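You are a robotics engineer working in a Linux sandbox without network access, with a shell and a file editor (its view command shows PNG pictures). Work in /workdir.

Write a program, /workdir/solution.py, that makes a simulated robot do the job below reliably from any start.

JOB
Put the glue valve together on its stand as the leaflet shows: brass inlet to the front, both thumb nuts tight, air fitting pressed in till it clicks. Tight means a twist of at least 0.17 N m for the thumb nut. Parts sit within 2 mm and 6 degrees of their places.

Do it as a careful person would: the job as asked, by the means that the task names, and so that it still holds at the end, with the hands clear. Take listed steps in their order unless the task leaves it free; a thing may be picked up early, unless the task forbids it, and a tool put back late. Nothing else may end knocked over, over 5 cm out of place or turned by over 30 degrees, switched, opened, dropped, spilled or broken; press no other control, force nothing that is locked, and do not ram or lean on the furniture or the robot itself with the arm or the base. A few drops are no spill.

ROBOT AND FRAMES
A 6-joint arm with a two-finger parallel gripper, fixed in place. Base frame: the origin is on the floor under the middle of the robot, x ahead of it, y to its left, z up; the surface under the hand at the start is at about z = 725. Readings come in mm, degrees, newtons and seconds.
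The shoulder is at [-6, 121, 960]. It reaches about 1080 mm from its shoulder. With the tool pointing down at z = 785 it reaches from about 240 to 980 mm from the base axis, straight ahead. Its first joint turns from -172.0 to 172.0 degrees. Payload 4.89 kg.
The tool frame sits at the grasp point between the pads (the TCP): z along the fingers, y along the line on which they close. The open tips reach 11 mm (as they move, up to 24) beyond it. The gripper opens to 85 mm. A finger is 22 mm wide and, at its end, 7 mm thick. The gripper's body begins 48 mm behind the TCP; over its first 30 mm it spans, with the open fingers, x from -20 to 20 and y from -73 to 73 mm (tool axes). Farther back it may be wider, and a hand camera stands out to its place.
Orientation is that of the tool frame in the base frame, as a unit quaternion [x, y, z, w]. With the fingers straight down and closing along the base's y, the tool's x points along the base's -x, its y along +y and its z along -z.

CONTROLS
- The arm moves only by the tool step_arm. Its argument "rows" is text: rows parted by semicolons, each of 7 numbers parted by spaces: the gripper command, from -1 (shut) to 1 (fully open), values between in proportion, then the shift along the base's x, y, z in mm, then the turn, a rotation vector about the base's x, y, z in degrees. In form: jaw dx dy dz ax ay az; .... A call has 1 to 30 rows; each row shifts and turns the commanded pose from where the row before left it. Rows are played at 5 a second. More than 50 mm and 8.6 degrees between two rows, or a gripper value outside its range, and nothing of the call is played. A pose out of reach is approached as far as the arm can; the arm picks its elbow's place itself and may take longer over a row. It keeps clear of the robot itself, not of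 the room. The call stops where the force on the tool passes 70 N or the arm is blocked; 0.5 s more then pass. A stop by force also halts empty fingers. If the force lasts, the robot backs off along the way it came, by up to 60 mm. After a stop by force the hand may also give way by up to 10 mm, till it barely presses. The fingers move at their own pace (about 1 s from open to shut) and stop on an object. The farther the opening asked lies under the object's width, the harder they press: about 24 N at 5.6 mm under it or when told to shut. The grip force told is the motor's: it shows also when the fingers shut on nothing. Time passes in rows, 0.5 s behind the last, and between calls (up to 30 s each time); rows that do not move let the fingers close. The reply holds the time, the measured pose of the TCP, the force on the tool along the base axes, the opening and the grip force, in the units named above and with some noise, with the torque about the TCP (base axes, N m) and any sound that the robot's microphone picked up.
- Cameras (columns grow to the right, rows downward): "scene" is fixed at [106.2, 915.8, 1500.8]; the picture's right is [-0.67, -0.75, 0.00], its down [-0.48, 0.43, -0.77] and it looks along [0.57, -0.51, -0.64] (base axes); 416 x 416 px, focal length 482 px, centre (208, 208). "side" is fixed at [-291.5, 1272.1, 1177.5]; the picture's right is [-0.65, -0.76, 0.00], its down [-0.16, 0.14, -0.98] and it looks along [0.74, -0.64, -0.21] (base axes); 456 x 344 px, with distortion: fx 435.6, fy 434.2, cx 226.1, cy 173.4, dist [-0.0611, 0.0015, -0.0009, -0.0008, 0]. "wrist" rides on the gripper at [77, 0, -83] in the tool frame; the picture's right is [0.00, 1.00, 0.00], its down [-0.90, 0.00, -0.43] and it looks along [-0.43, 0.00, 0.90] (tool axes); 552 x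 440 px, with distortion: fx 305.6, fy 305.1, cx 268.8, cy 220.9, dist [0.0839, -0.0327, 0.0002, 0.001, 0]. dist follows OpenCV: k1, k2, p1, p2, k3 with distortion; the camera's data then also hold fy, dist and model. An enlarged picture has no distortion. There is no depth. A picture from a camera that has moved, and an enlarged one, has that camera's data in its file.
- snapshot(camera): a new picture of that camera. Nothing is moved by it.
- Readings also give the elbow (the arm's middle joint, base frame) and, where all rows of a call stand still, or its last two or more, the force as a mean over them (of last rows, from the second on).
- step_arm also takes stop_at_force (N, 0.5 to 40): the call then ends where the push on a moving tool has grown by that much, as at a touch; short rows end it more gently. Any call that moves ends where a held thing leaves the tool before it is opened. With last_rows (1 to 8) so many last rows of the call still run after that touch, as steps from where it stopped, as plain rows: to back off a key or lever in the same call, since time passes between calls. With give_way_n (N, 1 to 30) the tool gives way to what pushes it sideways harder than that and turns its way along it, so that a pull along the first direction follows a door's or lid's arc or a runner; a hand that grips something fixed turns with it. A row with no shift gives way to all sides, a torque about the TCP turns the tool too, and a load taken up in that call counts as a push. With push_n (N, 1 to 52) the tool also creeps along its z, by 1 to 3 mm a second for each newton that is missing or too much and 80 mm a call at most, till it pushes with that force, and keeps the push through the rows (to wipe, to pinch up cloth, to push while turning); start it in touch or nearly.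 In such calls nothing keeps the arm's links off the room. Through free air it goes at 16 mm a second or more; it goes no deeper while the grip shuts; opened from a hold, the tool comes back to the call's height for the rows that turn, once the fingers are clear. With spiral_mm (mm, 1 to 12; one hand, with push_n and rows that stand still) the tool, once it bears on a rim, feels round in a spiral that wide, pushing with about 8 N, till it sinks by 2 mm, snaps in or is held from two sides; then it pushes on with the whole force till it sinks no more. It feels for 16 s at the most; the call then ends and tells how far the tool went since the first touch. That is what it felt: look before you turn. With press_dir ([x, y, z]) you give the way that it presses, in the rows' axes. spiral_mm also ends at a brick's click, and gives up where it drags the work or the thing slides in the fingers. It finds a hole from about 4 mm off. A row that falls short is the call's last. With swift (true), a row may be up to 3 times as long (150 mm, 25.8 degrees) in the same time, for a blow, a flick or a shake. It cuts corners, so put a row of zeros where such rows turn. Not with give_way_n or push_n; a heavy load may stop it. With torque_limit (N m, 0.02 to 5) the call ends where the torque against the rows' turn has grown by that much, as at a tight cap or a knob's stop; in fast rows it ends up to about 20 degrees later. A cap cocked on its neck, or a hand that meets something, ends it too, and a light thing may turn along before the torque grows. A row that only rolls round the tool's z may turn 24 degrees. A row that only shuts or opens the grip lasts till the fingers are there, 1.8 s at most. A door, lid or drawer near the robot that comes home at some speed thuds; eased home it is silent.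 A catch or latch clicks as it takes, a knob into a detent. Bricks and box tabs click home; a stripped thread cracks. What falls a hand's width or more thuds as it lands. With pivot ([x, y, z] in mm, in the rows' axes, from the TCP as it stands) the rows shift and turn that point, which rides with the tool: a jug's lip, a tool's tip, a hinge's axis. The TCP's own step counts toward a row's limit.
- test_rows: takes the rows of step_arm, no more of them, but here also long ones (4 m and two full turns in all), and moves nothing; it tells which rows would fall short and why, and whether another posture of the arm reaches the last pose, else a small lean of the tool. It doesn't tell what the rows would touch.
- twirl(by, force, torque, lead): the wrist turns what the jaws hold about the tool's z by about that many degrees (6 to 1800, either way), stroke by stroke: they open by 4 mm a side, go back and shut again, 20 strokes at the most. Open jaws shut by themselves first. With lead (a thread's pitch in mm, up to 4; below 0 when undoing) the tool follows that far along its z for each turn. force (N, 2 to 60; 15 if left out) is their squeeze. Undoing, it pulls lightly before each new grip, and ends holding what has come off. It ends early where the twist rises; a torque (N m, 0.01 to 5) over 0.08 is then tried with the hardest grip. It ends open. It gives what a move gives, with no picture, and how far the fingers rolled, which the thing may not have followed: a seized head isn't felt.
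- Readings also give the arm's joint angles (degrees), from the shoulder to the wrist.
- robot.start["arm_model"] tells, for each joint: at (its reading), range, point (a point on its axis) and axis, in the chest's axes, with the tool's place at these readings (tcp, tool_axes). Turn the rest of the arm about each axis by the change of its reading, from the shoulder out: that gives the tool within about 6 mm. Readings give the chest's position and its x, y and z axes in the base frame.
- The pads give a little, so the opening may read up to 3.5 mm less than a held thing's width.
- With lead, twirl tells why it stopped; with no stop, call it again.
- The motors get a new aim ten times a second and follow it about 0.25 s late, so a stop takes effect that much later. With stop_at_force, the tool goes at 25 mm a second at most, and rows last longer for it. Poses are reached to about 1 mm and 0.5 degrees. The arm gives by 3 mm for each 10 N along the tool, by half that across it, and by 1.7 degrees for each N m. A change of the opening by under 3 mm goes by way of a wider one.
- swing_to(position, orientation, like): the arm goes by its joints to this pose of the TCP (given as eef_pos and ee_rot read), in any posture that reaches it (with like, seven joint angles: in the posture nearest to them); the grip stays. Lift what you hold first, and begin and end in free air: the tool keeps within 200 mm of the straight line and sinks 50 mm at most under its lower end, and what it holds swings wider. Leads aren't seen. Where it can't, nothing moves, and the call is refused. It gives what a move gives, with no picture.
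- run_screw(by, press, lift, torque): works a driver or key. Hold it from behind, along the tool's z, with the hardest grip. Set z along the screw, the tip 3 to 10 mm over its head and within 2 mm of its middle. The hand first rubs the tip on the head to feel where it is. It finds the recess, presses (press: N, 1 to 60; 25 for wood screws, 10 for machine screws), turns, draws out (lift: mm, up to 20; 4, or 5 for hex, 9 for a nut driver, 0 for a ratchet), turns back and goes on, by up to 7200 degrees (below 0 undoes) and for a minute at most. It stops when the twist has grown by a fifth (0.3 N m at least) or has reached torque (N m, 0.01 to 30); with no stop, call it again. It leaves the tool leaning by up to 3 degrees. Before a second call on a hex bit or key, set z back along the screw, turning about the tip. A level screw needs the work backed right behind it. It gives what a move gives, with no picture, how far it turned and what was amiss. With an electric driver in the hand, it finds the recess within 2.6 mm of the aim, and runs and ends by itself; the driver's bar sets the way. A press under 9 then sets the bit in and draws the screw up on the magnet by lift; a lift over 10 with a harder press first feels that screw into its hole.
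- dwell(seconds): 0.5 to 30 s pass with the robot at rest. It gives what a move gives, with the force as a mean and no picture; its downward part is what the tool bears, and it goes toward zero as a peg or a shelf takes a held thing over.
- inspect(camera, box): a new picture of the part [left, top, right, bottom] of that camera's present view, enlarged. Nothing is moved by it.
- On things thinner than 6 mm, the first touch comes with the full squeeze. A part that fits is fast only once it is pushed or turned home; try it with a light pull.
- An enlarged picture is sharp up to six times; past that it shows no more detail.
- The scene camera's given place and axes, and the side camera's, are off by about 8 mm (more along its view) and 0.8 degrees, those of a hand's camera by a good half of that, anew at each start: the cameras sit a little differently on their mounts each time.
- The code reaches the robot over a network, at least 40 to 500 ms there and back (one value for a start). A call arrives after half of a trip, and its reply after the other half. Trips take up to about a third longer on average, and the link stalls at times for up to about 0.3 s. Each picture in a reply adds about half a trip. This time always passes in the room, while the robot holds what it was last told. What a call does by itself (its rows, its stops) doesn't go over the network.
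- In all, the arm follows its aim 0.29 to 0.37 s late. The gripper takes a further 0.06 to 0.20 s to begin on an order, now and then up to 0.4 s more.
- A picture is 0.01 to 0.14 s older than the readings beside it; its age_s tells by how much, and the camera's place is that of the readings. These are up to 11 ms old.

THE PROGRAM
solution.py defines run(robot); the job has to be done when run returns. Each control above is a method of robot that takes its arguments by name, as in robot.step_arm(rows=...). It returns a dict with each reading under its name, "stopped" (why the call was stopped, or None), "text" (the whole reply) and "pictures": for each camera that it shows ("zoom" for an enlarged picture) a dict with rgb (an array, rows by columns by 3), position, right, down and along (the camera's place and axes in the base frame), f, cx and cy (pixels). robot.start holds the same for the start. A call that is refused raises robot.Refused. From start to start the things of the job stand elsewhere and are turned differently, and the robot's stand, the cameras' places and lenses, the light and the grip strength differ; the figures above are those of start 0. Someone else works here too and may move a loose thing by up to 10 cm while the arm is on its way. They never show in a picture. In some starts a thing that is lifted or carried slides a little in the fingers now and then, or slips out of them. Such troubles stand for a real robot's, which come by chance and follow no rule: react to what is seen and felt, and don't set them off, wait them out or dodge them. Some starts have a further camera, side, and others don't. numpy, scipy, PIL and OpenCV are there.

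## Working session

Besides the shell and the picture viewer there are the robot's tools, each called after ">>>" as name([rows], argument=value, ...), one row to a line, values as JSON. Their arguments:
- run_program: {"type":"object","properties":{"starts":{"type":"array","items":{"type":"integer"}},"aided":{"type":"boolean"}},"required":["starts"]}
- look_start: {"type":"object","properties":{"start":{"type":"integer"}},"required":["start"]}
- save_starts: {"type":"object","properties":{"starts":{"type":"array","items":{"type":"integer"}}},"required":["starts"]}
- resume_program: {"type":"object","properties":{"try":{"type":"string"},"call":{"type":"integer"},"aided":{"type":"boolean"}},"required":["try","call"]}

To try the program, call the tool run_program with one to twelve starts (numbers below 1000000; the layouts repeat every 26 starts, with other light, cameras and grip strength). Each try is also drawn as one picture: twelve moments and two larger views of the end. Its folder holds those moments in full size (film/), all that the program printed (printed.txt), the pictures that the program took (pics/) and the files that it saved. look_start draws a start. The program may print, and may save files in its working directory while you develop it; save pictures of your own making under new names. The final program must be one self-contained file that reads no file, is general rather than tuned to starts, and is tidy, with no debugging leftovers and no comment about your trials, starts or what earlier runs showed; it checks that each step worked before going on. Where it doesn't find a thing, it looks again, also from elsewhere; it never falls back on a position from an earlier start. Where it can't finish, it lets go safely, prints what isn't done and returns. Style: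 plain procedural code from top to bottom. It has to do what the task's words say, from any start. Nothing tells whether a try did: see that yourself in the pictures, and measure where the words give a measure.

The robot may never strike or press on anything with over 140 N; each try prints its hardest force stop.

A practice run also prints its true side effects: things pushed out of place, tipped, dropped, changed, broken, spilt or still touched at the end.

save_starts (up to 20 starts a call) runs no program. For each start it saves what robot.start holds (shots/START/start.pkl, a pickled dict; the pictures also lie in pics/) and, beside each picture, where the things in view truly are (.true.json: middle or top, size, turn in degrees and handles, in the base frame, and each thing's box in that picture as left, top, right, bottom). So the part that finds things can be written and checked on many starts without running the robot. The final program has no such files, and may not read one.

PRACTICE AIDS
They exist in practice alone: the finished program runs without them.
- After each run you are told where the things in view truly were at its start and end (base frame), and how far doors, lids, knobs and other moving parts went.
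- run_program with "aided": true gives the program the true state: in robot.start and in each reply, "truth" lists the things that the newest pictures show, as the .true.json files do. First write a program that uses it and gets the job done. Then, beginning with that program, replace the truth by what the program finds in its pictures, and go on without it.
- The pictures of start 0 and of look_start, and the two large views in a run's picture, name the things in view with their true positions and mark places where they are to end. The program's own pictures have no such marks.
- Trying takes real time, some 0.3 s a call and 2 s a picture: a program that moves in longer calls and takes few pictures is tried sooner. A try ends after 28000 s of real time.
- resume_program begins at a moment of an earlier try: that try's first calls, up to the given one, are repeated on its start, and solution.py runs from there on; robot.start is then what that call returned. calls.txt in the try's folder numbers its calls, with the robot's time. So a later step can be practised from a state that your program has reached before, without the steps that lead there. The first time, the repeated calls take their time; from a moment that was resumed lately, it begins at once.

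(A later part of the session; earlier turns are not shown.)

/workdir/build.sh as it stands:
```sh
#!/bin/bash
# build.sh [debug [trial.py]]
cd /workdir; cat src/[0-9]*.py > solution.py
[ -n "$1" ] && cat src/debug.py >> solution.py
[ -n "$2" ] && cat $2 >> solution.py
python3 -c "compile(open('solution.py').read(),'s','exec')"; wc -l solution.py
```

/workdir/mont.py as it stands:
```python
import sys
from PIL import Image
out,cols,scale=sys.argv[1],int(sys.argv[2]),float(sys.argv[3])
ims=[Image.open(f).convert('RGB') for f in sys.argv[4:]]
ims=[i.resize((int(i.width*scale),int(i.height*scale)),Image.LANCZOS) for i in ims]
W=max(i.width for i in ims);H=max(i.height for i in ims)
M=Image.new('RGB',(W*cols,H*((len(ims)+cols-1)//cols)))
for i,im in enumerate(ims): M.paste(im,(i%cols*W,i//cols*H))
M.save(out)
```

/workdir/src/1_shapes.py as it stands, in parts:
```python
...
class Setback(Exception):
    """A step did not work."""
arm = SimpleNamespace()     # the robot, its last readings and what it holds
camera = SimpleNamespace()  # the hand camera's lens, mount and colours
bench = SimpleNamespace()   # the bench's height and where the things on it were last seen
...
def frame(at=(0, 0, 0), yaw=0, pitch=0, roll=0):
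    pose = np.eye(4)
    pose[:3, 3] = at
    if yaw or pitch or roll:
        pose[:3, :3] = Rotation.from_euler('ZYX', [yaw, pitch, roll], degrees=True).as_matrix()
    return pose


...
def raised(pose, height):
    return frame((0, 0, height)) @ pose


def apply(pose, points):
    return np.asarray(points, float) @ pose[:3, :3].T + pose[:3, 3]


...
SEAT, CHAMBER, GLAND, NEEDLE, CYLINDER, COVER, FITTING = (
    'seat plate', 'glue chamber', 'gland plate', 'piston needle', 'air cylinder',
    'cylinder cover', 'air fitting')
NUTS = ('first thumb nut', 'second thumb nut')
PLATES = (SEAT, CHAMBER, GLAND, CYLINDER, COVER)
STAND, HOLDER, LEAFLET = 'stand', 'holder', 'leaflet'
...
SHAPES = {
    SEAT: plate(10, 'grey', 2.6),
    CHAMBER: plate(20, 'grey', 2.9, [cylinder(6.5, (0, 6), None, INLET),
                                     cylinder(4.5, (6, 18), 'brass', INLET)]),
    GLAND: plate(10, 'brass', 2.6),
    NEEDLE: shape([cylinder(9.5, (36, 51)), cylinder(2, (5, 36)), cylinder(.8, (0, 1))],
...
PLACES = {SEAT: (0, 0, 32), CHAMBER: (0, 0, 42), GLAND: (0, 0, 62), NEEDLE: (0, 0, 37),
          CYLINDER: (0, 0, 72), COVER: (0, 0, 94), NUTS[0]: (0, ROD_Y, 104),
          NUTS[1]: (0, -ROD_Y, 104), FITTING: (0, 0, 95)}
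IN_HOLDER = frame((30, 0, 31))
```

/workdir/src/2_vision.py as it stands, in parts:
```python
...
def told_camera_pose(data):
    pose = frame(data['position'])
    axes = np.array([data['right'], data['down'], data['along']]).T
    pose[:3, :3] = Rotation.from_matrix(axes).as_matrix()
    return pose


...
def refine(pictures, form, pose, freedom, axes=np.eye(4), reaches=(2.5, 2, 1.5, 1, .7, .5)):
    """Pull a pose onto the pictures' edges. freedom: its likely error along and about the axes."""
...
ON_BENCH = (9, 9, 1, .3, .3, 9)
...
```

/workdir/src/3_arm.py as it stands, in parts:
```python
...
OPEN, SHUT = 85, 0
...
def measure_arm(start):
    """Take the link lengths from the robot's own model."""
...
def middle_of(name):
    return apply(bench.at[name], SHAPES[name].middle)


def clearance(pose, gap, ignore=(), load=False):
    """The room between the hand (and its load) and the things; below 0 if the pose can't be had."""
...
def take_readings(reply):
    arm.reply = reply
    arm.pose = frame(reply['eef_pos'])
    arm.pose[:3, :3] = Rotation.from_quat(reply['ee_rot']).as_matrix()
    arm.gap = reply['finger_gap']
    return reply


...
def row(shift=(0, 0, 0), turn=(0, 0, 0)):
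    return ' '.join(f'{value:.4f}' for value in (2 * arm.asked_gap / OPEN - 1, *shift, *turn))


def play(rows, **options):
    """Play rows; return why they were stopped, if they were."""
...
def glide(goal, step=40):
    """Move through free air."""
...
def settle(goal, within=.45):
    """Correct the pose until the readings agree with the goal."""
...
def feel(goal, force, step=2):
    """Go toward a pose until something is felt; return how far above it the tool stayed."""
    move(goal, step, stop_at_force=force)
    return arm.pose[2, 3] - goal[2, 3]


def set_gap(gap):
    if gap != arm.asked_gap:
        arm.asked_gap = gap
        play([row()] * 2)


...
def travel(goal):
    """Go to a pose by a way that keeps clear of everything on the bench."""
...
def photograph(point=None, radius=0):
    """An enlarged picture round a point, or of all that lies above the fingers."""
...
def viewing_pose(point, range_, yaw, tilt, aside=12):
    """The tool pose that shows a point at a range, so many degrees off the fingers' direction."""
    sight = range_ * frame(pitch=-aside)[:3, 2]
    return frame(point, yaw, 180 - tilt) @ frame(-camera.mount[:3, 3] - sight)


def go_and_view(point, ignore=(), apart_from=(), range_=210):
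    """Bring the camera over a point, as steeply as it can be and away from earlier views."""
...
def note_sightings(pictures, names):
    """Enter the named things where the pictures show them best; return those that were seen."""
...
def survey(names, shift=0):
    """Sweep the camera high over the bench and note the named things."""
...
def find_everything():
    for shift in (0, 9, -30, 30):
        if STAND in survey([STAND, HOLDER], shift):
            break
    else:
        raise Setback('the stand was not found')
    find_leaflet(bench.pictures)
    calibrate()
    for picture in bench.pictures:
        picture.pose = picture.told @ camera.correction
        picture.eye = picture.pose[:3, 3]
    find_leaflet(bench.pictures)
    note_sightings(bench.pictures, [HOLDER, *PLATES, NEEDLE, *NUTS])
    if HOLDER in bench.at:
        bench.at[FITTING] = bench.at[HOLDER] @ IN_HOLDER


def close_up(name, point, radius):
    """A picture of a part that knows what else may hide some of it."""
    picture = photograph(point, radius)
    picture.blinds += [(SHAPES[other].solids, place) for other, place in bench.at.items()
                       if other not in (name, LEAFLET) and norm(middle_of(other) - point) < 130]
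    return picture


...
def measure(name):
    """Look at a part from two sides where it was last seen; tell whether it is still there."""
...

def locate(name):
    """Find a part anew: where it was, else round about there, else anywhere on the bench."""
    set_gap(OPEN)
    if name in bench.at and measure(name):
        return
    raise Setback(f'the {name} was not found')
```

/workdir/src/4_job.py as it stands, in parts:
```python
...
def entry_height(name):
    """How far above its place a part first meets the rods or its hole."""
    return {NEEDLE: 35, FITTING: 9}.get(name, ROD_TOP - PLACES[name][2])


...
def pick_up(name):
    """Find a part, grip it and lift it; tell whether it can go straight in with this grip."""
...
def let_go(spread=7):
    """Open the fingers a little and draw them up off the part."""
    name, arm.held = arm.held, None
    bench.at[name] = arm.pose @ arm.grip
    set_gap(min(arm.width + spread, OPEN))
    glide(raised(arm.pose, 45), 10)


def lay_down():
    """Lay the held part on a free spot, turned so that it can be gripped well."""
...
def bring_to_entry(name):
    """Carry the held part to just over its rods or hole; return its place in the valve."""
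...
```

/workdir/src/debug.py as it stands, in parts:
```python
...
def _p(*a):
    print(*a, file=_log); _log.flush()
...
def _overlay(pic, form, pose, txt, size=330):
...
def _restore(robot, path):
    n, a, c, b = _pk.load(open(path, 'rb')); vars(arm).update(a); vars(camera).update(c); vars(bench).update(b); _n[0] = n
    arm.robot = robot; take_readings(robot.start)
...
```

```bash
cd /workdir && cat src/4_job.py && cat src/debug.py && ls runs runs/008_start5 && cat runs/008_start5/log.txt | cut -c1-220
```

```text
# ---------------------------------------------------------------- gripping

def upright_frame(solid, pose):
    """A solid's frame with its axes renamed so that z points up, and its half sizes in it."""
    whole = pose @ solid.pose
    axes = whole[:3, :3].copy()
    if solid.round and abs(axes[2, 2]) < .7:
        side = unit(np.cross((0, 0, 1), axes[:, 2]))
        whole[:3, :3] = np.c_[axes[:, 2], side, np.cross(axes[:, 2], side)]
        return whole, solid.half[[2, 0, 1]]
    order = (abs(axes[2]).argmax() + np.arange(1, 4)) % 3
    flip = np.sign(axes[2, order[2]])
    whole[:3, :3] = axes[:, order] * (1, flip, flip)
    return whole, solid.half[order]


def grasps(name, pose):
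    """All ways to grip a part, the plainest first. With a direct one it can go straight in."""
    found = []
    for index, solid in enumerate(SHAPES[name].solids[:2 if name == NEEDLE else 1]):
        level, half = upright_frame(solid, pose)
        standing = solid.round and abs(pose[2, 2]) >= .7
        for yaw in range(0, 360, 15 if standing else 90):
            crosswise = yaw % 180 == 90 and not standing
            length, width = half[[1, 0]] * 2 if crosswise else half[:2] * 2
            rolling = solid.round and not standing and not crosswise
            if solid.round and crosswise and name not in NUTS:
                continue
            shifts = (0, -21, 21, -30, 30) if length > 70 else (0, -8, 8) if length > 30 else (0,)
            for roll, tilt, shift, less in product((0, -15, 15, -30, 30) if rolling else (0,),
                                                   (0, -12, 12, -24, 24, -35, 35, -45, 45, -55, 55), shifts, (0, 2.5)):
                slant = 11 * np.sin(np.radians(tilt))
                depth = 8 if index else min(2 * half[2] - 1.5, 18 if rolling else 12 + abs(slant))
                if name == FITTING and standing:
                    depth = 7
                tips = frame((shift + slant, 0, half[2] - depth + less + abs(slant)), pitch=180 - tilt)
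                base = level @ frame(yaw=yaw, roll=roll)
                tool = base @ tips @ frame((0, 0, -fingertip(width)))
                if name == NEEDLE:
                    direct = rolling and not index and yaw == 0 and tilt == -45
                else:
                    direct = pose[2, 2] > .7 and tilt == 0 and (standing or crosswise and abs(shift) < 25)
                found.append(SimpleNamespace(
                    pose=tool, above=frame(45 * base[:3, 2]) @ tool, width=width, direct=direct,
                    cost=abs(tilt) / 4 + abs(roll) / 2 + abs(shift) / 2 + 3 * less + 15 * index + 50 * (not direct)))
    return sorted(found, key=lambda grasp: grasp.cost)


def entry_height(name):
    """How far above its place a part first meets the rods or its hole."""
    return {NEEDLE: 35, FITTING: 9}.get(name, ROD_TOP - PLACES[name][2])


def best_place(name, grip, width):
    """Of the alike poses of a part in the valve, the one that leaves the hand most room."""
    best = 0, None
    for spin in range(0, 360, SHAPES[name].repeats or 15):
        place = bench.at[STAND] @ frame(PLACES[name], spin)
        tool = place @ inv(grip)
        entry = raised(tool, entry_height(name) + 12)
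        stance = posture(entry)
        if stance.spare > 3 and abs(stance.roll) < 160:
            room = min(clearance(entry, width + 6, [name]),
                       clearance(raised(tool, 14 * (name == NEEDLE)), width + 6, [name, *PLATES]))
            merit = min(room, 6) + min(stance.spare, 40) / 20 + 2 - abs(stance.roll) / 90
            if room > .5 and merit > best[0]:
                best = merit, place
    return best[1]


def best_grasp(name, pose, direct_only=False):
    best = np.inf, None
    for grasp in grasps(name, pose):
        if grasp.cost >= best[0] or direct_only and not grasp.direct:
            continue
        stance = posture(grasp.pose)
        if min(stance.spare, posture(grasp.above).spare) < 0:
            continue
        for spread in (16, 7):
            gap = min(grasp.width + spread, OPEN)
            room = min(clearance(grasp.pose, gap, [name]), clearance(grasp.pose, grasp.width, [name]))
            cost = (grasp.cost + 3 * max(0, 9 - room) + (16 - spread) / 2 + abs(stance.roll) / 40
                    + max(0, 15 - stance.spare))
            if room < .6 or cost >= best[0]:
                continue
            if distance(fingers(gap)[0], grasp.pose, apply(pose, SHAPES[name].hull)).min() < 1.5:
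                continue
            if any(clearance(stop, gap, [name]) < .6 for stop in way(grasp.pose, grasp.above, 12)[1:]):
                continue
            if grasp.direct and best_place(name, inv(grasp.pose) @ pose, grasp.width) is None:
                grasp.direct, grasp.cost, cost = False, grasp.cost + 50, cost + 50
            if cost < best[0] and (grasp.direct or not direct_only):
                grasp.gap, best = gap, (cost, grasp)
    return best[1]


def pick_up(name):
    """Find a part, grip it and lift it; tell whether it can go straight in with this grip."""
    locate(name)
    grasp = best_grasp(name, bench.at[name])
    if grasp is None:
        raise Setback(f'the {name} cannot be gripped where it lies')
    set_gap(grasp.gap)
    travel(grasp.above)
    settle(grasp.above, .8)
    short = feel(grasp.pose, 5, 4)
    if short > 3:
        raise Setback(f'the fingers met something on their way to the {name}')
    if arm.reply['stopped']:
        move(raised(arm.pose, 1))
    set_gap(SHUT)
    if not -4.5 < arm.gap - grasp.width < 3:
        raise Setback(f'the fingers did not close on the {name}')
    arm.held, arm.held_gap, arm.width = name, arm.gap, grasp.width
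    arm.grip = inv(arm.pose) @ bench.at.pop(name)
    glide(grasp.above, 8)
    return grasp.direct


def let_go(spread=7):
    """Open the fingers a little and draw them up off the part."""
    name, arm.held = arm.held, None
    bench.at[name] = arm.pose @ arm.grip
    set_gap(min(arm.width + spread, OPEN))
    glide(raised(arm.pose, 45), 10)


def lay_down():
    """Lay the held part on a free spot, turned so that it can be gripped well."""
    name, form = arm.held, SHAPES[arm.held]
    spots = np.array([apply(frame((*arm.shoulder[:2], bench.z), bench.bearing + bearing), (radius, 0, 0))
                      for bearing in range(-40, 41, 4) for radius in range(480, 830, 40)])
    rooms = np.min([distance(SHAPES[other].solids, place, spots) for other, place in bench.at.items()], 0)
    costs = norm(spots - arm.pose[:3, 3], axis=1) + 8 * np.maximum(110 - rooms, 0)
    for spot in spots[[index for index in costs.argsort() if rooms[index] > 60]]:
        tipped = frame(pitch=90 * (name == NEEDLE))
        if name == NEEDLE:
            tipped = tipped @ frame(yaw=-heading(inv(arm.grip)[:, 2]))
        tipped = tipped @ frame(-form.middle)
        rests = [frame(spot - (0, 0, apply(tipped, form.hull)[:, 2].min()), yaw) @ tipped
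                 for yaw in range(0, 360, 30)]
        for rest in sorted(rests, key=lambda rest: norm(turn_between(arm.pose @ arm.grip, rest))):
            tool = rest @ inv(arm.grip)
            if min(clearance(raised(tool, height), arm.width + 8) for height in (1, 45)) < 12:
                continue
            if posture(raised(tool, 45)).spare > 15 and best_grasp(name, rest, direct_only=True):
                travel(raised(tool, 40))
                feel(raised(tool, -6), 3)
                let_go(12)
                return
    raise Setback(f'no free spot was found for the {name}')


def measure_in_hand():
    name, form = arm.held, SHAPES[arm.held]
    pose = arm.pose @ arm.grip
    picture = close_up(name, apply(pose, form.middle), form.radius + 8)
    turns = about_middle(name, pose, [arm.pose[:3, 1] * angle for angle in range(-12, 13, 3)])
    fits = [refine([picture], form, start, (5, 1, 5, .5, 5, .5), arm.pose)
            for start in (pose, search(picture, form, turns, 12, .5)[1])]
    score, pose = max(fits, key=lambda fit: fit[0])
    if score < .35:
        raise Setback(f'the {name} is not seen in the fingers')
    arm.grip = inv(arm.pose) @ pose


# ---------------------------------------------------------------- assembling

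def bring_to_entry(name):
    """Carry the held part to just over its rods or hole; return its place in the valve."""
    place = best_place(name, arm.grip, arm.width)
    if place is None:
        raise Setback(f'the {name} cannot be put in with this grip')
    travel(raised(place, entry_height(name) + 12) @ inv(arm.grip))
    measure_in_hand()
    settle(raised(place, entry_height(name) + 3) @ inv(arm.grip))
    return place


def put_plate(name):
    seated = bring_to_entry(name) @ inv(arm.grip)
    short = feel(raised(seated, entry_height(name) - 8), 5, 1)
    if short > 2:
        raise Setback(f'the {name} did not go onto the rods')
    short = feel(raised(seated, -3), 8, 3) - 3
    if short > 1.5:
        raise Setback(f'the {name} stuck on the rods')
    let_go()
    glide(raised(seated, entry_height(name) + 15))


def put_needle(name):
    seated = bring_to_entry(name) @ inv(arm.grip)
    short = feel(raised(seated, entry_height(name) - 8), 4, 1)
    if short > 2:
        raise Setback(f'the {name} did not go into its hole')
    feel(seated, 4, 2)
    let_go()


def run(robot):
    start = robot.start
    arm.robot, arm.held, arm.asked_gap, arm.fingers = robot, None, OPEN, {}
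    take_readings(start)
    measure_arm(start)
    camera.lens, camera.correction, camera.bench_tints = start['pictures']['wrist'], np.eye(4), None
    camera.mount = inv(arm.pose) @ told_camera_pose(camera.lens)
    bench.z, bench.at, bench.expected, bench.bearing = 725, {}, {}, 22
    glide(raised(arm.pose, max(bench.z + 330 - arm.pose[2, 3], 0)))
    find_everything()
    for name in list(PLACES)[:6]:
        while not pick_up(name):
            lay_down()
        (put_needle if name == NEEDLE else put_plate)(name)


# ======== development hooks
import pickle as _pk, time as _tm, traceback as _tb
from PIL import Image as _Im
_log = open('log.txt', 'w'); _ims = []; _n = [0]; _truth = {}
def _p(*a):
    print(*a, file=_log); _log.flush()
def _fp(T):
    e = Rotation.from_matrix(T[:3, :3]).as_euler('ZXY', degrees=True)
    if abs(e[1]) > 90: e = [e[0] + 180, 180 - e[1], e[2] + 180]
    return '[%.1f %.1f %.1f | z%.1f x%.1f y%.1f]' % (*T[:3, 3], *e)
def _fmt(v):
    if isinstance(v, np.ndarray): return _fp(v) if v.shape == (4, 4) else str(v.round(1))
    if isinstance(v, (tuple, list)): return '(' + ','.join(_fmt(x) for x in v[:9]) + ')'
    if isinstance(v, SimpleNamespace):
        if hasattr(v, 'direct'): return f'grasp{_fp(v.pose)} w{v.width} gap{getattr(v,"gap",0)} direct={v.direct} cost{v.cost:.0f} spare{posture(v.pose).spare:.0f}'
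        return '.'
    if isinstance(v, (float, np.floating)): return '%.2f' % v
    return str(v)
def _overlay(pic, form, pose, txt, size=330):
    im = np.clip(pic.rgb * 1.3, 0, 255).astype(np.uint8)
    mid = apply(pose, form.middle); c = project(pic, mid); h = (form.radius + 8) * pic.f / norm(pic.eye - mid); k = size / 2 / h
    M = np.array([[k, 0, size / 2 - k * c[0]], [0, k, size / 2 - k * c[1]]])
    im = cv2.warpAffine(im, M, (size, size), flags=cv2.INTER_AREA)
    for u in project(pic, visible_edges(pic, form, pose)[:, 0]):
        v = M @ [*u, 1]; cv2.circle(im, (int(v[0] * 16), int(v[1] * 16)), 9, (255, 0, 0), -1, cv2.LINE_AA, 4)
    cv2.putText(im, txt, (2, 12), 0, .42, (255, 255, 0))
    _Im.fromarray(im).save('o%03d.jpg' % len(_ims), quality=88); _ims.append(0)
class _Spy:
    def __init__(s, r): s.r = r; s.start = r.start; s.Refused = r.Refused
    def __getattr__(s, n):
        def f(**k):
            r = getattr(s.r, n)(**k); _n[0] += 1
            for t in r.get('truth') or []: _truth[t['name']] = t
            if 'eef_pos' in r:
                o = {a: b for a, b in k.items() if a != 'rows'}
                rows = np.array([x.split() for x in k['rows'].split(';')], float) if 'rows' in k else np.zeros((1, 7))
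                extra = ' | '.join(l[:330] for l in r['text'].split('\n') if l.split(':')[0] not in ('t','eef_pos','ee_rot','contact_force','ft_torque','finger_gap','gripper_force','elbow','chest position','chest axes','joint angles',"joints allow a turn about the tool's z of"))
                _p(f"      #{_n[0]} {n[:5]} {len(rows)}x d{rows[:, 1:4].sum(0).round(1)} {o or ''} -> {r['eef_pos']} F{r['contact_force']} T{r['ft_torque']} gap{r['finger_gap']} g{r['gripper_force']} {'STOP ' + str(r['stopped'])[:60] if r['stopped'] else ''} {extra}")
            return r
        return f
def _wrap(name, enter=False):
    f = globals().get(name)
    if f is None: return
    def g(*a, **k):
        if enter: _p(f'> {name} {_fmt(a)} #{_n[0]} cpu{_tm.process_time():.0f}')
        if name in ('pick_up',): _pk.dump((_n[0], {k: v for k, v in vars(arm).items() if k != 'robot'}, vars(camera), {k: v for k, v in vars(bench).items() if k != 'pictures'}), open(f'state{_n[0]}.pkl', 'wb'))
        try: r = f(*a, **k)
        except Setback as e:
            if not hasattr(e, 'told'): e.told = 1; _p(f'!! {name}: {e} #{_n[0]}')
            raise
        if name == 'refine':
            if a[0][-1].blinds:
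                nm = [n for n in SHAPES if SHAPES[n] is a[1]]; nm = nm[0] if nm else '?'
                _p(f'    refine o{len(_ims)} #{_n[0]} {nm} {len(a[0])} {_fmt(r)} moved {norm((r[1]-a[2])[:3,3]):.1f}'); _overlay(a[0][-1], a[1], r[1], f'{len(_ims)} #{_n[0]} {nm} {r[0]:.2f}')
        elif name == 'calibrate': _p('  calib', _fp(camera.correction), _fp(bench.at[STAND]))
        elif name == 'measure_in_hand': _p('  in hand', _fp(arm.grip), _fmt(r))
        elif name == 'find_everything':
            for n in bench.at: _p('  ', n, _fp(bench.at[n]), middle_of(n).round(1))
        elif not enter and not k.get('direct_only'): _p(f'  {name} {_fmt(a[:1])} = {_fmt(r)}')
        return r
    globals()[name] = g
for _f in ('refine', 'calibrate', 'measure_in_hand', 'best_grasp', 'note_sightings', 'measure', 'find_everything', 'is_in_place', 'still_there'): _wrap(_f)
for _f in ('pick_up', 'lay_down', 'put_plate', 'put_needle', 'put_nut', 'put_fitting', 'survey', 'recover', 'tighten', 'press_fitting', 'drag_nearer', 'stand_in_holder'): _wrap(_f, True)
_run = run
def _restore(robot, path):
    n, a, c, b = _pk.load(open(path, 'rb')); vars(arm).update(a); vars(camera).update(c); vars(bench).update(b); _n[0] = n
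    arm.robot = robot; take_readings(robot.start)
def run(robot):
    try: globals().get('_trial', _run)(_Spy(robot))
    except Exception: _p(_tb.format_exc()); print(_tb.format_exc()[-300:])
    _p('end cpu', _tm.process_time())
runs:
003_start0
004_start0
006_start0
007_start0
007_start10
007_start12
007_start17
007_start19
007_start2
007_start22
007_start3
007_start4
007_start6
007_start7
007_start8
008_start5

runs/008_start5:
calls.txt
film
film.png
log.txt
o000.jpg
o001.jpg
o002.jpg
o003.jpg
o004.jpg
o005.jpg
o006.jpg
o007.jpg
o008.jpg
o009.jpg
o010.jpg
pics
printed.txt
solution.py
state49.pkl
      #1 step_ 2x d[0. 0. 0.]  -> [439.9, 281.9, 1094.7] F[0.5, 0.5, 0.9] T[0.0, -0.01, -0.01] gap85.2 g0.0  mean force: [0.25, -0.02, -0.25]
> survey ((stand,holder),0) #1 cpu0
      #2 step_ 11x d[  97.1 -403.1  -69.4]  -> [536.1, -120.6, 1025.7] F[0.4, -0.1, -0.4] T[0.0, 0.0, 0.03] gap85.2 g0.0  
      #4 step_ 8x d[-19.  302.9  -0.4]  -> [518.2, 183.3, 1025.5] F[-0.9, -0.5, 0.3] T[0.04, -0.01, -0.01] gap85.2 g0.1  
      #6 step_ 8x d[-1.956e+02  2.328e+02 -2.000e-01]  -> [322.3, 415.0, 1026.3] F[-0.4, 0.2, -0.5] T[0.0, -0.05, 0.03] gap85.2 g0.1  
      #8 step_ 5x d[ 19.1 157.1  11.2]  -> [341.5, 572.4, 1036.8] F[-0.3, -0.5, 0.3] T[-0.01, 0.02, 0.02] gap85.2 g0.1  
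      #10 step_ 8x d[ 235.6 -199.4    0.7]  -> [578.2, 372.1, 1038.1] F[-0.2, 0.6, 0.2] T[0.02, -0.04, 0.02] gap85.2 g0.1  
      #12 step_ 8x d[ 113.5 -285.5   -0.6]  -> [689.8, 87.8, 1036.4] F[-0.6, -0.8, 0.0] T[-0.03, -0.01, 0.01] gap85.2 g0.0  
      #14 step_ 8x d[ -31.3 -308.     1.1]  -> [659.3, -220.3, 1039.3] F[0.8, 0.5, -0.9] T[-0.03, 0.03, -0.02] gap85.2 g0.1  
      #16 step_ 7x d[157.2 178.5  -1.8]  -> [817.6, -41.7, 1036.6] F[-0.7, 0.3, 0.5] T[0.01, -0.02, -0.03] gap85.2 g0.0  
      #18 step_ 9x d[-54.3 323.5   0.9]  -> [761.6, 280.1, 1036.2] F[0.4, -0.5, 0.7] T[0.01, 0.0, 0.0] gap85.2 g0.1  
      #20 step_ 9x d[-183.4  272.5    1.3]  -> [578.9, 553.8, 1038.9] F[0.3, -0.3, 0.1] T[-0.01, 0.01, 0.01] gap85.2 g0.0  
      #22 step_ 6x d[-59.  178.1   5.7]  -> [519.7, 731.4, 1043.8] F[0.0, 0.2, -0.3] T[0.01, -0.03, -0.01] gap85.2 g0.1  
      #24 step_ 8x d[ 203.9 -177.4    0.8]  -> [723.6, 553.2, 1044.6] F[0.3, 0.5, 0.0] T[0.01, 0.03, -0.01] gap85.2 g0.2  
      #26 step_ 7x d[ 138.8 -231.4    0. ]  -> [863.7, 323.0, 1042.9] F[0.1, 0.7, 0.3] T[-0.04, -0.03, -0.01] gap85.2 g0.1  
      #28 step_ 8x d[  58.9 -264.9    1.7]  -> [922.2, 58.2, 1046.2] F[-0.3, -0.3, -0.9] T[-0.02, 0.0, -0.02] gap85.2 g0.1  
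      #30 step_ 8x d[ -23.9 -269.5   -1.6]  -> [897.2, -212.4, 1044.2] F[-0.3, 0.6, 0.4] T[-0.02, 0.01, 0.0] gap85.2 g0.1  
  note_sightings ((.,.,.,.,.,.,.,.,.)) = (stand,holder)
      #32 step_ 17x d[-189.4  655.2  -18.6]  -> [709.4, 445.0, 1026.0] F[0.1, -0.6, 0.4] T[-0.02, -0.01, 0.03] gap85.2 g0.0  
    refine o0 #33 stand 1 (0.82,[717.7 447.8 723.3 | z0.2 x0.5 y1.0]) moved 0.6
      #34 step_ 6x d[ -49.7   -2.4 -136.3]  -> [659.5, 442.3, 889.8] F[0.0, -0.1, 0.0] T[0.02, -0.02, 0.0] gap85.2 g0.1  
    refine o1 #35 stand 1 (0.61,[716.9 447.3 725.0 | z0.3 x0.1 y0.2]) moved 2.0
      #36 step_ 13x d[23.5 44.  31. ]  -> [683.0, 486.2, 920.1] F[1.4, 0.5, 0.1] T[0.0, 0.0, 0.03] gap85.2 g0.1  
    refine o2 #37 stand 1 (0.59,[721.5 447.0 725.4 | z0.2 x0.1 y0.2]) moved 2.6
      #38 step_ 9x d[ 29.8 -50.9 -24.9]  -> [713.2, 436.0, 895.9] F[-0.6, -0.8, 0.4] T[-0.01, 0.01, 0.02] gap85.2 g0.0  
    refine o3 #39 stand 1 (0.83,[723.8 443.4 724.1 | z0.2 x-0.0 y0.2]) moved 1.1
      #40 step_ 11x d[-69.7 -48.7  34.4]  -> [642.6, 385.8, 929.8] F[0.1, -0.5, 0.3] T[0.0, 0.0, -0.01] gap85.2 g0.1  
    refine o4 #41 stand 1 (0.87,[723.0 439.5 723.9 | z0.2 x-0.0 y0.2]) moved 0.7
      #42 step_ 23x d[ 81.9  57.1 -34.6]  -> [724.9, 442.8, 893.8] F[0.1, 0.2, -0.4] T[-0.01, -0.04, -0.01] gap85.2 g0.1  
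    refine o5 #43 stand 1 (0.71,[717.2 447.4 725.7 | z0.2 x0.3 y0.3]) moved 2.4
      #44 step_ 12x d[-30.1 -30.4  37.5]  -> [695.4, 412.2, 932.0] F[-0.8, -0.3, -0.1] T[-0.01, -0.03, -0.01] gap85.2 g0.1  
    refine o6 #45 stand 1 (0.61,[713.6 443.5 725.1 | z0.3 x-0.9 y1.1]) moved 2.5
      #46 step_ 10x d[ 21.5  42.4 -36.8]  -> [716.3, 455.3, 895.4] F[0.2, 0.4, -1.0] T[-0.01, -0.02, 0.01] gap85.2 g0.0  
    refine o7 #47 stand 1 (0.81,[713.8 441.4 723.2 | z0.2 x0.3 y0.3]) moved 0.5
      #48 step_ 11x d[-56.3  37.9  37.5]  -> [659.8, 492.6, 931.7] F[0.4, 0.1, -0.1] T[-0.02, 0.01, 0.06] gap85.2 g0.0  
    refine o8 #49 stand 1 (0.85,[716.1 437.9 723.7 | z0.2 x0.5 y0.6]) moved 1.0
  calib [-4.1 0.8 0.9 | z0.2 x-0.0 y-0.2] [718.8 442.4 724.2 | z-0.1 x0.1 y0.2]
  note_sightings ((.,.,.,.,.,.,.,.,.)) = (holder,seat plate,glue chamber,gland plate,air cylinder,cylinder cover,piston needle,first thumb nut,second thumb nut)
   stand [718.8 442.4 724.2 | z-0.1 x0.1 y0.2] [721.5 442.3 781.2]
   holder [728.7 301.9 724.4 | z-0.0 x0.1 y-0.2] [728.7 301.8 744.4]
   leaflet [892.8 437.4 724.2 | z-0.0 x0.0 y0.0] [1037.7  437.4  819.9]
   glue chamber [468.3 690.6 723.7 | z-51.1 x0.1 y0.7] [462.7 697.5 733.8]
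   gland plate [628.9 532.6 723.2 | z31.0 x0.1 y-0.0] [628.9 532.6 728.2]
   seat plate [763.8 569.3 725.1 | z130.5 x-0.1 y0.0] [763.8 569.3 730.1]
   air cylinder [741.4 182.1 723.0 | z70.2 x0.1 y-0.1] [741.4 182.  734. ]
   first thumb nut [585.6 759.0 724.9 | z-0.0 x0.1 y-0.1] [585.7 759.  732.9]
   second thumb nut [727.3 665.6 725.1 | z-0.0 x0.1 y-0.0] [727.3 665.6 733.1]
   cylinder cover [578.6 398.5 723.6 | z89.3 x-0.1 y-0.3] [578.6 398.5 728.6]
   piston needle [757.3 302.0 775.1 | z0.0 x0.0 y-180.0] [757.3 302.  749.6]
   air fitting [758.6 301.8 755.5 | z-0.0 x0.1 y-0.2] [758.6 301.8 773.5]
> pick_up (seat plate) #49 cpu20
      #50 step_ 5x d[ 57.7 113.  -88.4]  -> [717.0, 606.6, 843.7] F[-0.2, 0.4, 0.6] T[-0.01, -0.02, -0.03] gap85.2 g0.0  
    refine o9 #51 seat plate 1 (0.99,[764.8 569.7 725.1 | z130.4 x-0.2 y-0.5]) moved 0.4
      #52 step_ 9x d[ 46.6 -29.1  13.7]  -> [764.2, 576.9, 856.5] F[0.1, 0.2, -0.1] T[0.01, 0.02, 0.03] gap85.2 g0.1  
    refine o10 #53 seat plate 2 (0.97,[764.7 569.5 724.5 | z130.4 x-0.0 y-0.3]) moved 0.6
  measure (seat plate) = True
  best_grasp (seat plate) = grasp[764.8 569.4 749.2 | z40.4 x0.3 y180.0] w34.0 gap50.0 direct=True cost0 spare19
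      #54 step_ 2x d[0. 0. 0.]  -> [764.1, 576.9, 856.5] F[0.3, 0.0, 0.6] T[0.0, 0.0, -0.01] gap50.3 g0.1  mean force: [0.1, 0.32, 0.11]
      #55 step_ 13x d[  0.8  -7.7 -62.3]  -> [765.1, 569.7, 794.9] F[0.1, 0.5, 0.2] T[-0.04, 0.03, 0.01] gap50.3 g0.1  
      #56 step_ 12x d[ -0.3  -0.3 -45.7] {'stop_at_force': 5} -> [765.5, 570.1, 748.4] F[-0.1, -0.8, -0.4] T[-0.02, 0.02, -0.04] gap50.3 g0.1  
      #57 step_ 2x d[0. 0. 0.]  -> [765.5, 570.0, 748.8] F[0.0, 0.3, 1.6] T[-0.02, 0.02, -0.01] gap0.0 g18.1  mean force: [0.15, -0.2, 0.68]
!! pick_up: the fingers did not close on the seat plate #57
Traceback (most recent call last):
  File "solution.py", line 1139, in run
    try: globals().get('_trial', _run)(_Spy(robot))
         ~~~~~~~~~~~~~~~~~~~~~~~~~~~~~^^^^^^^^^^^^^
  File "solution.py", line 1066, in run
    while not pick_up(name):
              ~~~~~~~^^^^^^
  File "solution.py", line 1117, in g
    try: r = f(*a, **k)
             ~^^^^^^^^^
  File "solution.py", line 967, in pick_up
    raise Setback(f'the fingers did not close on the {name}')
<run_path>.Setback: the fingers did not close on the seat plate

end cpu 20.198185936
```

```bash
cd /workdir && python3 - <<'E'
import re
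p='src/3_arm.py'; s=open(p).read()
s=s.replace('''    note_sightings(bench.pictures, [HOLDER, *PLATES, NEEDLE, *NUTS])
    if HOLDER in bench.at:
        bench.at[FITTING] = bench.at[HOLDER] @ IN_HOLDER
''','''    if note_sightings(bench.pictures, [HOLDER]):
        bench.at[FITTING] = bench.at[HOLDER] @ IN_HOLDER
    note_sightings(bench.pictures, [*PLATES, NEEDLE, *NUTS])
''')
s=s[:s.index('def locate(name):')]+'''def still_there(name):
    """Tell whether a part lies as it was measured, seen from where the hand is."""
    form, pose = SHAPES[name], bench.at[name]
    score, seen = refine([close_up(name, middle_of(name), form.radius + 12)], form, pose, ON_BENCH)
    return score > .45 and norm(apply(seen, form.middle) - middle_of(name)) < 2


def loose_parts():
    return [name for name in PLACES if name not in bench.done and name != arm.held]


def look_around(spot):
    """Note the loose parts in a wide view of a spot; return those that were seen."""
    go_and_view(spot, loose_parts(), range_=330)
    return note_sightings([photograph(spot, 150)], [name for name in loose_parts() if name != FITTING])


def locate(name):
    """Find a part anew: where it was, else round about there, else anywhere on the bench."""
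    set_gap(OPEN)
    if name in bench.at:
        if measure(name):
            return
        bench.expected[name] = middle_of(name)
        del bench.at[name]
    if name in bench.expected and name in look_around(bench.expected[name] * (1, 1, 0) + (0, 0, bench.z + 10)) and measure(name):
        return
    for shift in (7, -20, 25):
        if name in survey([name], shift) and measure(name):
            return
    raise Setback(f'the {name} was not found')
'''
open(p,'w').write(s)

p='src/4_job.py'; s=open(p).read()
s=s.replace('''    settle(grasp.above, .8)
''','''    settle(grasp.above, .8)
    if not still_there(name):
        raise Setback(f'the {name} has moved')
''')
s=s[:s.index('def run(robot):')]+'''def put_nut(name):
    seated = bring_to_entry(name) @ inv(arm.grip)
    feel(raised(seated, entry_height(name) - 6), 4, 1)
    arm.held = None
    for _ in range(5):
        take_readings(arm.robot.twirl(by=1800, force=15, torque=.25, lead=1))
        if arm.reply['stopped']:
            break
    bench.at[name] = bench.at[STAND] @ frame(PLACES[name])
    arm.asked_gap = 34
    glide(raised(arm.pose, 45), 10)


def put_fitting(name):
    seated = bring_to_entry(name) @ inv(arm.grip)
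    feel(raised(seated, -2), 6, 1)
    play([row()] * 8, push_n=30)
    let_go()


def run(robot):
    start = robot.start
    arm.robot, arm.held, arm.asked_gap, arm.fingers = robot, None, OPEN, {}
    take_readings(start)
    measure_arm(start)
    camera.lens, camera.correction, camera.bench_tints = start['pictures']['wrist'], np.eye(4), None
    camera.mount = inv(arm.pose) @ told_camera_pose(camera.lens)
    bench.z, bench.at, bench.expected, bench.done, bench.bearing = 725, {}, {}, [], 22
    glide(raised(arm.pose, max(bench.z + 330 - arm.pose[2, 3], 0)))
    find_everything()
    for name in PLACES:
        for _ in range(3):
            try:
                while not pick_up(name):
                    lay_down()
                break
            except Setback as setback:
                print(setback)
        else:
            return
        (put_plate if name in PLATES else put_nut if name in NUTS else put_needle if name == NEEDLE else put_fitting)(name)
        bench.done.append(name)
'''
open(p,'w').write(s)
E
./build.sh debug
```

```text
1196 solution.py
```

>>> run_program(starts=[5], aided=true)

```text
start 5: the program ran to its end; ended at 128 s after 67 calls; force stops 0; side effects: valve seat is still touched; picture: runs/009_start5/film.png
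truly, at the start (base frame, mm): seat plate middle [766.0, 567.0, 730.0], turned -140.0 degrees; glue chamber middle [464.0, 695.0, 735.0], turned -141.0 degrees; gland plate middle [631.0, 530.0, 730.0], turned -59.0 degrees; air cylinder middle [742.0, 179.0, 736.0], turned -20.0 degrees; cylinder cover middle [580.0, 397.0, 730.0], turned -1.0 degrees; piston needle middle [502.0, 167.0, 734.0], turned -157.0 degrees; thumb nut middle [587.0, 757.0, 733.0], turned -84.0 degrees; thumb nut middle [729.0, 664.0, 733.0], turned 44.0 degrees; air fitting middle [760.0, 300.0, 774.0], turned 0.0 degrees
truly, at the end (base frame, mm): seat plate middle [719.0, 440.0, 766.0], turned -90.0 degrees; glue chamber middle [464.0, 695.0, 735.0], turned -141.0 degrees; gland plate middle [631.0, 530.0, 730.0], turned -59.0 degrees; air cylinder middle [742.0, 179.0, 736.0], turned -20.0 degrees; cylinder cover middle [580.0, 397.0, 730.0], turned -1.0 degrees; piston needle middle [502.0, 167.0, 734.0], turned -157.0 degrees; thumb nut middle [587.0, 757.0, 733.0], turned -84.0 degrees; thumb nut middle [729.0, 664.0, 733.0], turned 44.0 degrees; air fitting middle [760.0, 300.0, 774.0], turned 0.0 degrees; leaflet middle [989.0, 440.0, 858.0], turned -90.0 degrees
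~~~~~~~~~~~~~~~~~~~~~~~~~~~~~~~~~~~~~~~~~~~~~~~~~~~~~~~~~^^^^^^
  File "solution.py", line 1172, in g
    try: r = f(*a, **k)
             ~^^^^^^^^^
  File "solution.py", line 1068, in put_plate
    raise Setback(f'the {name} stuck on the rods')
<run_path>.Setback: the seat plate stuck on the rods
```

```bash
cd /workdir && sed -n '/calib/,$p' runs/009_start5/log.txt | cut -c1-260 | head -70; ls runs/009_start5 runs/009_start5/film; python3 mont.py pics/a.png 4 1 runs/009_start5/o009.jpg runs/009_start5/o01*.jpg
```

```text
  calib [-4.2 0.7 0.9 | z0.1 x-0.0 y-0.2] [718.9 442.4 724.2 | z0.1 x0.0 y0.2]
  note_sightings ((.,.,.,.,.,.,.,.,.)) = (holder)
  note_sightings ((.,.,.,.,.,.,.,.,.)) = (seat plate,glue chamber,gland plate,air cylinder,cylinder cover,piston needle,first thumb nut,second thumb nut)
   stand [718.9 442.4 724.2 | z0.1 x0.0 y0.2] [721.5 442.4 781.1]
   holder [728.4 302.4 724.9 | z0.1 x0.1 y0.1] [728.4 302.3 744.9]
   leaflet [892.9 437.4 724.2 | z-0.0 x0.0 y0.0] [1037.7  437.4  819.8]
   air fitting [758.4 302.4 755.9 | z0.1 x0.1 y0.1] [758.5 302.3 773.9]
   glue chamber [468.5 690.5 723.5 | z-51.0 x0.1 y0.8] [462.9 697.4 733.6]
   gland plate [629.1 532.4 723.2 | z31.1 x0.1 y-0.0] [629.1 532.4 728.2]
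   air cylinder [741.2 182.3 722.8 | z70.3 x0.1 y-0.1] [741.2 182.3 733.8]
   seat plate [763.9 569.4 725.0 | z130.5 x-0.1 y-0.0] [763.9 569.4 730. ]
   first thumb nut [585.6 759.1 725.0 | z-0.0 x0.1 y-0.1] [585.6 759.1 733. ]
   second thumb nut [727.2 665.8 725.0 | z-0.0 x0.1 y-0.0] [727.3 665.7 733. ]
   cylinder cover [578.7 399.4 723.7 | z89.2 x-0.1 y0.1] [578.7 399.4 728.7]
   piston needle [510.7 145.2 733.3 | z112.7 x0.0 y89.8] [500.9 168.7 733.4]
> pick_up (seat plate) #49 cpu20
      #50 step_ 5x d[ 57.7 112.7 -89.5]  -> [717.5, 605.9, 843.4] F[-0.2, 0.4, 0.6] T[-0.01, -0.02, -0.03] gap85.2 g0.0  
    refine o9 #51 seat plate 1 (0.99,[764.8 569.6 725.0 | z130.6 x-0.0 y-0.5]) moved 0.2
      #52 step_ 9x d[ 46.1 -28.5  14. ]  -> [764.5, 577.0, 856.3] F[0.1, 0.2, -0.1] T[0.01, 0.02, 0.03] gap85.2 g0.1  
    refine o10 #53 seat plate 2 (0.98,[764.7 569.5 724.6 | z130.5 x-0.1 y-0.3]) moved 0.5
  measure (seat plate) = True
  best_grasp (seat plate) = grasp[764.8 569.4 749.3 | z40.5 x0.3 y179.9] w34.0 gap50.0 direct=True cost0 spare19
      #54 step_ 2x d[0. 0. 0.]  -> [764.5, 577.1, 856.3] F[0.3, 0.0, 0.6] T[0.0, 0.0, -0.01] gap50.3 g0.1  mean force: [0.1, 0.32, 0.11]
      #55 step_ 13x d[  0.4  -7.9 -62. ]  -> [764.4, 569.0, 794.9] F[-0.9, 0.8, 0.2] T[0.02, 0.01, 0.01] gap50.3 g0.1  
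    refine o11 #56 seat plate 1 (0.98,[764.6 569.4 724.6 | z130.6 x-0.1 y-0.2]) moved 0.1
  still_there (seat plate) = True
      #57 step_ 12x d[  0.4   0.4 -45.6] {'stop_at_force': 5} -> [764.3, 568.9, 748.0] F[0.2, 0.0, -0.4] T[0.0, -0.01, 0.02] gap50.3 g0.1  
      #58 step_ 2x d[0. 0. 0.]  -> [764.5, 568.8, 748.5] F[0.4, 0.0, 0.8] T[-0.03, -0.03, -0.01] gap34.0 g35.0  mean force: [0.25, -0.5, 0.56]
      #59 step_ 7x d[ 0.4  0.4 45.8]  -> [765.1, 569.6, 794.3] F[0.2, -0.7, -0.8] T[-0.03, -0.01, -0.03] gap34.0 g34.7  
> put_plate (seat plate) #59 cpu20
      #60 step_ 6x d[-54.4 -44.   99.9]  -> [711.6, 525.7, 894.1] F[-0.2, 0.0, -1.2] T[-0.01, 0.0, -0.02] gap34.0 g34.5  
      #61 step_ 8x d[-5.050e+01 -1.229e+02  1.000e-01]  -> [660.1, 402.7, 894.3] F[-0.2, 0.7, -0.7] T[0.01, -0.02, -0.03] gap34.0 g34.9  
      #62 step_ 4x d[ 59.2  39.1 -18.2]  -> [719.8, 440.8, 875.4] F[0.6, 0.2, -0.2] T[0.0, 0.01, -0.01] gap34.0 g35.2  
    refine o12 #63 seat plate 1 (0.85,[719.0 443.2 851.4 | z-179.7 x-0.4 y-0.1]) moved 1.7
    refine o13 #63 seat plate 1 (0.85,[719.0 443.2 851.4 | z-179.7 x-0.4 y-0.1]) moved 0.2
  in hand [-2.3 0.8 24.0 | z-90.1 x0.3 y179.9] None
      #64 step_ 2x d[-0.1 -0.6 -8.2]  -> [720.0, 440.4, 867.2] F[0.3, -0.1, -1.1] T[0.02, 0.03, 0.0] gap34.0 g34.9  
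      #65 step_ 12x d[ -0.3  -0.2 -11. ] {'stop_at_force': 5} -> [719.3, 440.7, 856.9] F[-0.1, 0.1, -0.3] T[-0.01, 0.0, -0.03] gap34.0 g35.3  
      #66 step_ 27x d[  0.4  -0.5 -79.7] {'stop_at_force': 8} -> [719.4, 440.5, 784.7] F[-0.7, -0.6, -0.6] T[0.03, -0.03, 0.01] gap34.0 g34.5 STOP stopped in row 27: the force on the tool changed by as much  stopped in row 27: the force on the tool changed by 
      #67 step_ 2x d[0. 0. 0.]  -> [719.4, 440.5, 784.7] F[-0.1, 0.0, 0.9] T[0.03, -0.01, -0.02] gap34.0 g35.0  mean force: [0.2, -0.31, 0.08]
!! put_plate: the seat plate stuck on the rods #67
Traceback (most recent call last):
  File "solution.py", line 1194, in run
    try: globals().get('_trial', _run)(_Spy(robot))
         ~~~~~~~~~~~~~~~~~~~~~~~~~~~~~^^^^^^^^^^^^^
  File "solution.py", line 1122, in run
    (put_plate if name in PLATES else put_nut if name in NUTS else put_needle if name == NEEDLE else put_fitting)(name)
    ~~~~~~~~~~~~~~~~~~~~~~~~~~~~~~~~~~~~~~~~~~~~~~~~~~~~~~~~~~~~~~~~~~~~~~~~~~~~~~~~~~~~~~~~~~~~~~~~~~~~~~~~~~~~~^^^^^^
  File "solution.py", line 1172, in g
    try: r = f(*a, **k)
             ~^^^^^^^^^
  File "solution.py", line 1068, in put_plate
    raise Setback(f'the {name} stuck on the rods')
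<run_path>.Setback: the seat plate stuck on the rods

end cpu 20.410598142
runs/009_start5:
calls.txt
film
film.png
log.txt
o000.jpg
o001.jpg
o002.jpg
o003.jpg
o004.jpg
o005.jpg
o006.jpg
o007.jpg
o008.jpg
o009.jpg
o010.jpg
o011.jpg
o012.jpg
o013.jpg
pics
printed.txt
solution.py
state49.pkl

runs/009_start5/film:
00_0s.png
01_14s.png
02_20s.png
03_30s.png
04_41s.png
05_55s.png
06_62s.png
07_74s.png
08_99s.png
09_112s.png
10_120s.png
11_128s.png
```

View /workdir/pics/a.png

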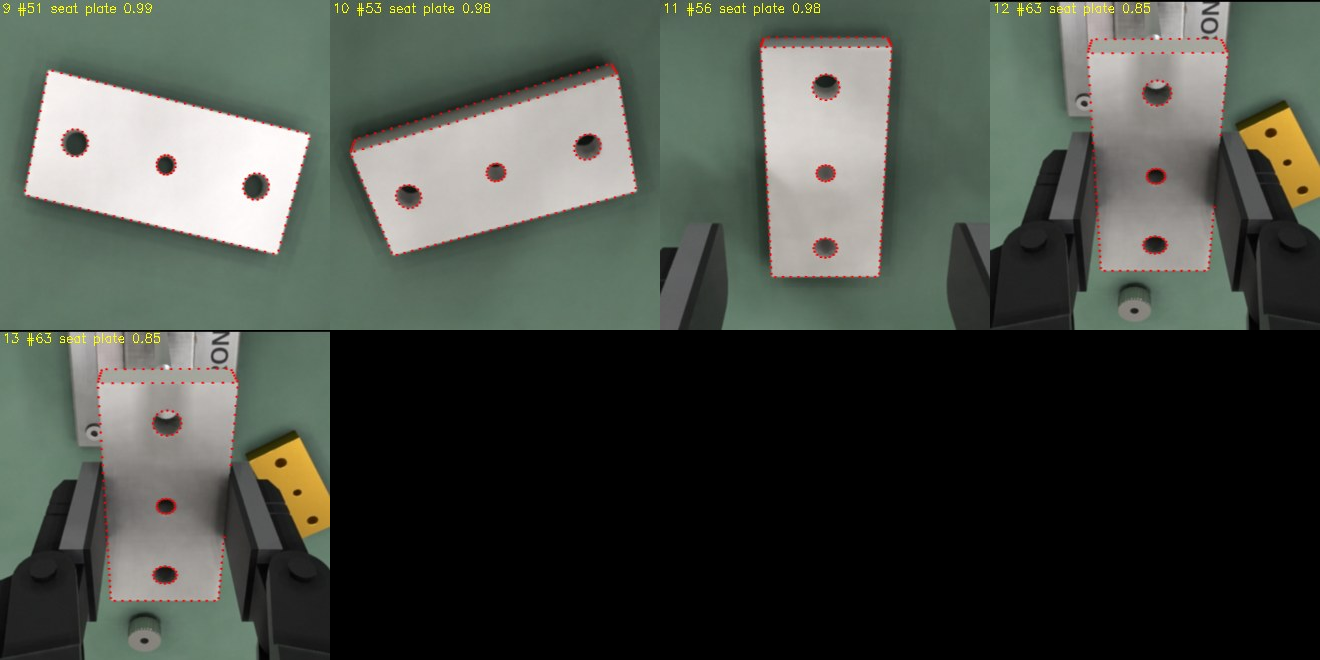

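```bash
cd /workdir && grep '#66' runs/009_start5/log.txt; tail -5 runs/009_start5/calls.txt | cut -c1-700
```

```text
      #66 step_ 27x d[  0.4  -0.5 -79.7] {'stop_at_force': 8} -> [719.4, 440.5, 784.7] F[-0.7, -0.6, -0.6] T[0.03, -0.03, 0.01] gap34.0 g34.5 STOP stopped in row 27: the force on the tool changed by as much  stopped in row 27: the force on the tool changed by as much as was asked; the commanded pose now lies on the row's line, as far along as the tool got
63 115.8 s inspect
64 117.2 s step_arm
65 120.5 s step_arm
66 126.6 s step_arm
67 127.8 s step_arm
```

View /workdir/runs/009_start5/film.png

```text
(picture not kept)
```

```bash
cd /workdir && mkdir -p trials && cat > trials/a.py <<'E'
def _trial(robot):
    _restore(robot, '/workdir/runs/009_start5/state49.pkl')
    arm.asked_gap = 0
    for k in range(6):
        play([row((0, 0, -1))] + [row()] * 3)
    play([row((0, 0, 5))] + [row()] * 3)
    set_gap(42)
    glide(raised(arm.pose, 100))
    set_gap(85)
    pose = viewing_pose(apply(bench.at[STAND], (0, 0, 30)), 200, 35, 60, 14)
    _p(clearance(pose, 85))
    travel(pose)
    p = photograph(apply(bench.at[STAND], (0, 0, 30)), 70)
    _overlay(p, SHAPES[STAND], bench.at[STAND], '', 900)
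E
./build.sh debug trials/a.py
```

```text
1210 solution.py
```

>>> resume_program(try="runs/009_start5", call=67, aided=true)

```text
start 5: the program ran to its end; ended at 148 s after 12 calls; force stops 0; side effects: none; picture: runs/010_start5/film.png
truly, at the start (base frame, mm): seat plate middle [766.0, 567.0, 730.0], turned -140.0 degrees; glue chamber middle [464.0, 695.0, 735.0], turned -141.0 degrees; gland plate middle [631.0, 530.0, 730.0], turned -59.0 degrees; air cylinder middle [742.0, 179.0, 736.0], turned -20.0 degrees; cylinder cover middle [580.0, 397.0, 730.0], turned -1.0 degrees; piston needle middle [502.0, 167.0, 734.0], turned -157.0 degrees; thumb nut middle [587.0, 757.0, 733.0], turned -84.0 degrees; thumb nut middle [729.0, 664.0, 733.0], turned 44.0 degrees; air fitting middle [760.0, 300.0, 774.0], turned 0.0 degrees
truly, at the end (base frame, mm): seat plate middle [720.0, 440.0, 766.0], turned -90.0 degrees; glue chamber middle [464.0, 695.0, 735.0], turned -141.0 degrees; gland plate middle [631.0, 530.0, 730.0], turned -59.0 degrees; air cylinder middle [742.0, 179.0, 736.0], turned -20.0 degrees; cylinder cover middle [580.0, 397.0, 730.0], turned -1.0 degrees; piston needle middle [502.0, 167.0, 734.0], turned -157.0 degrees; thumb nut middle [587.0, 757.0, 733.0], turned -84.0 degrees; thumb nut middle [729.0, 664.0, 733.0], turned 44.0 degrees; air fitting middle [760.0, 300.0, 774.0], turned 0.0 degrees; leaflet middle [989.0, 440.0, 858.0], turned -90.0 degrees
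```

```bash
cd /workdir && cut -c1-200 runs/010_start5/log.txt
```

```text
      #50 step_ 4x d[ 0.  0. -1.]  -> [719.6, 440.5, 784.9] F[0.1, 0.7, 2.2] T[-0.03, 0.02, 0.0] gap33.9 g35.4  mean force: [0.01, -0.01, 2.23]
      #51 step_ 4x d[ 0.  0. -1.]  -> [719.6, 440.5, 784.9] F[0.0, 0.0, 5.0] T[0.03, 0.01, -0.03] gap33.9 g34.5  mean force: [-0.37, -0.34, 4.81]
      #52 step_ 4x d[ 0.  0. -1.]  -> [719.6, 440.5, 784.9] F[-1.3, -1.0, 5.7] T[-0.02, 0.04, -0.03] gap33.9 g34.7  mean force: [-1.02, -0.43, 6.68]
      #53 step_ 4x d[ 0.  0. -1.]  -> [719.6, 440.5, 784.9] F[-0.8, -1.2, 8.8] T[-0.03, 0.06, 0.01] gap33.9 g34.5  mean force: [-1.46, -0.79, 8.46]
      #54 step_ 4x d[ 0.  0. -1.]  -> [719.6, 440.5, 784.9] F[-1.7, -2.1, 10.9] T[-0.09, 0.08, 0.03] gap33.9 g34.8  mean force: [-2.15, -1.12, 10.32]
      #55 step_ 4x d[ 0.  0. -1.]  -> [719.6, 440.5, 784.9] F[-2.7, -1.1, 12.0] T[-0.07, 0.06, 0.01] gap33.9 g34.6  mean force: [-2.54, -1.03, 12.29]
      #56 step_ 4x d[0. 0. 5.]  -> [719.6, 440.5, 784.9] F[-0.7, 0.2, 2.9] T[-0.06, -0.01, 0.0] gap33.9 g34.7  mean force: [0.13, 0.12, 2.53]
      #57 step_ 2x d[0. 0. 0.]  -> [719.6, 440.6, 783.5] F[-0.6, 1.0, -0.2] T[-0.04, 0.02, -0.02] gap42.2 g0.1  mean force: [0.17, 0.06, 0.64]
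      #58 step_ 4x d[  0.   0. 100.]  -> [719.1, 440.2, 883.8] F[0.0, -0.7, -0.2] T[0.0, -0.02, -0.03] gap42.2 g0.0  
      #59 step_ 2x d[0. 0. 0.]  -> [719.0, 440.2, 883.7] F[0.1, 0.7, 0.0] T[-0.04, 0.0, 0.01] gap85.4 g0.0  mean force: [-0.16, 0.12, 0.04]
30
      #60 step_ 17x d[-66.  -46.6 -48.4]  -> [653.6, 393.9, 835.2] F[0.5, -1.0, -0.6] T[0.04, -0.02, 0.03] gap85.4 g0.0  
end cpu 0.495907931
```

View /workdir/runs/010_start5/o000.jpg

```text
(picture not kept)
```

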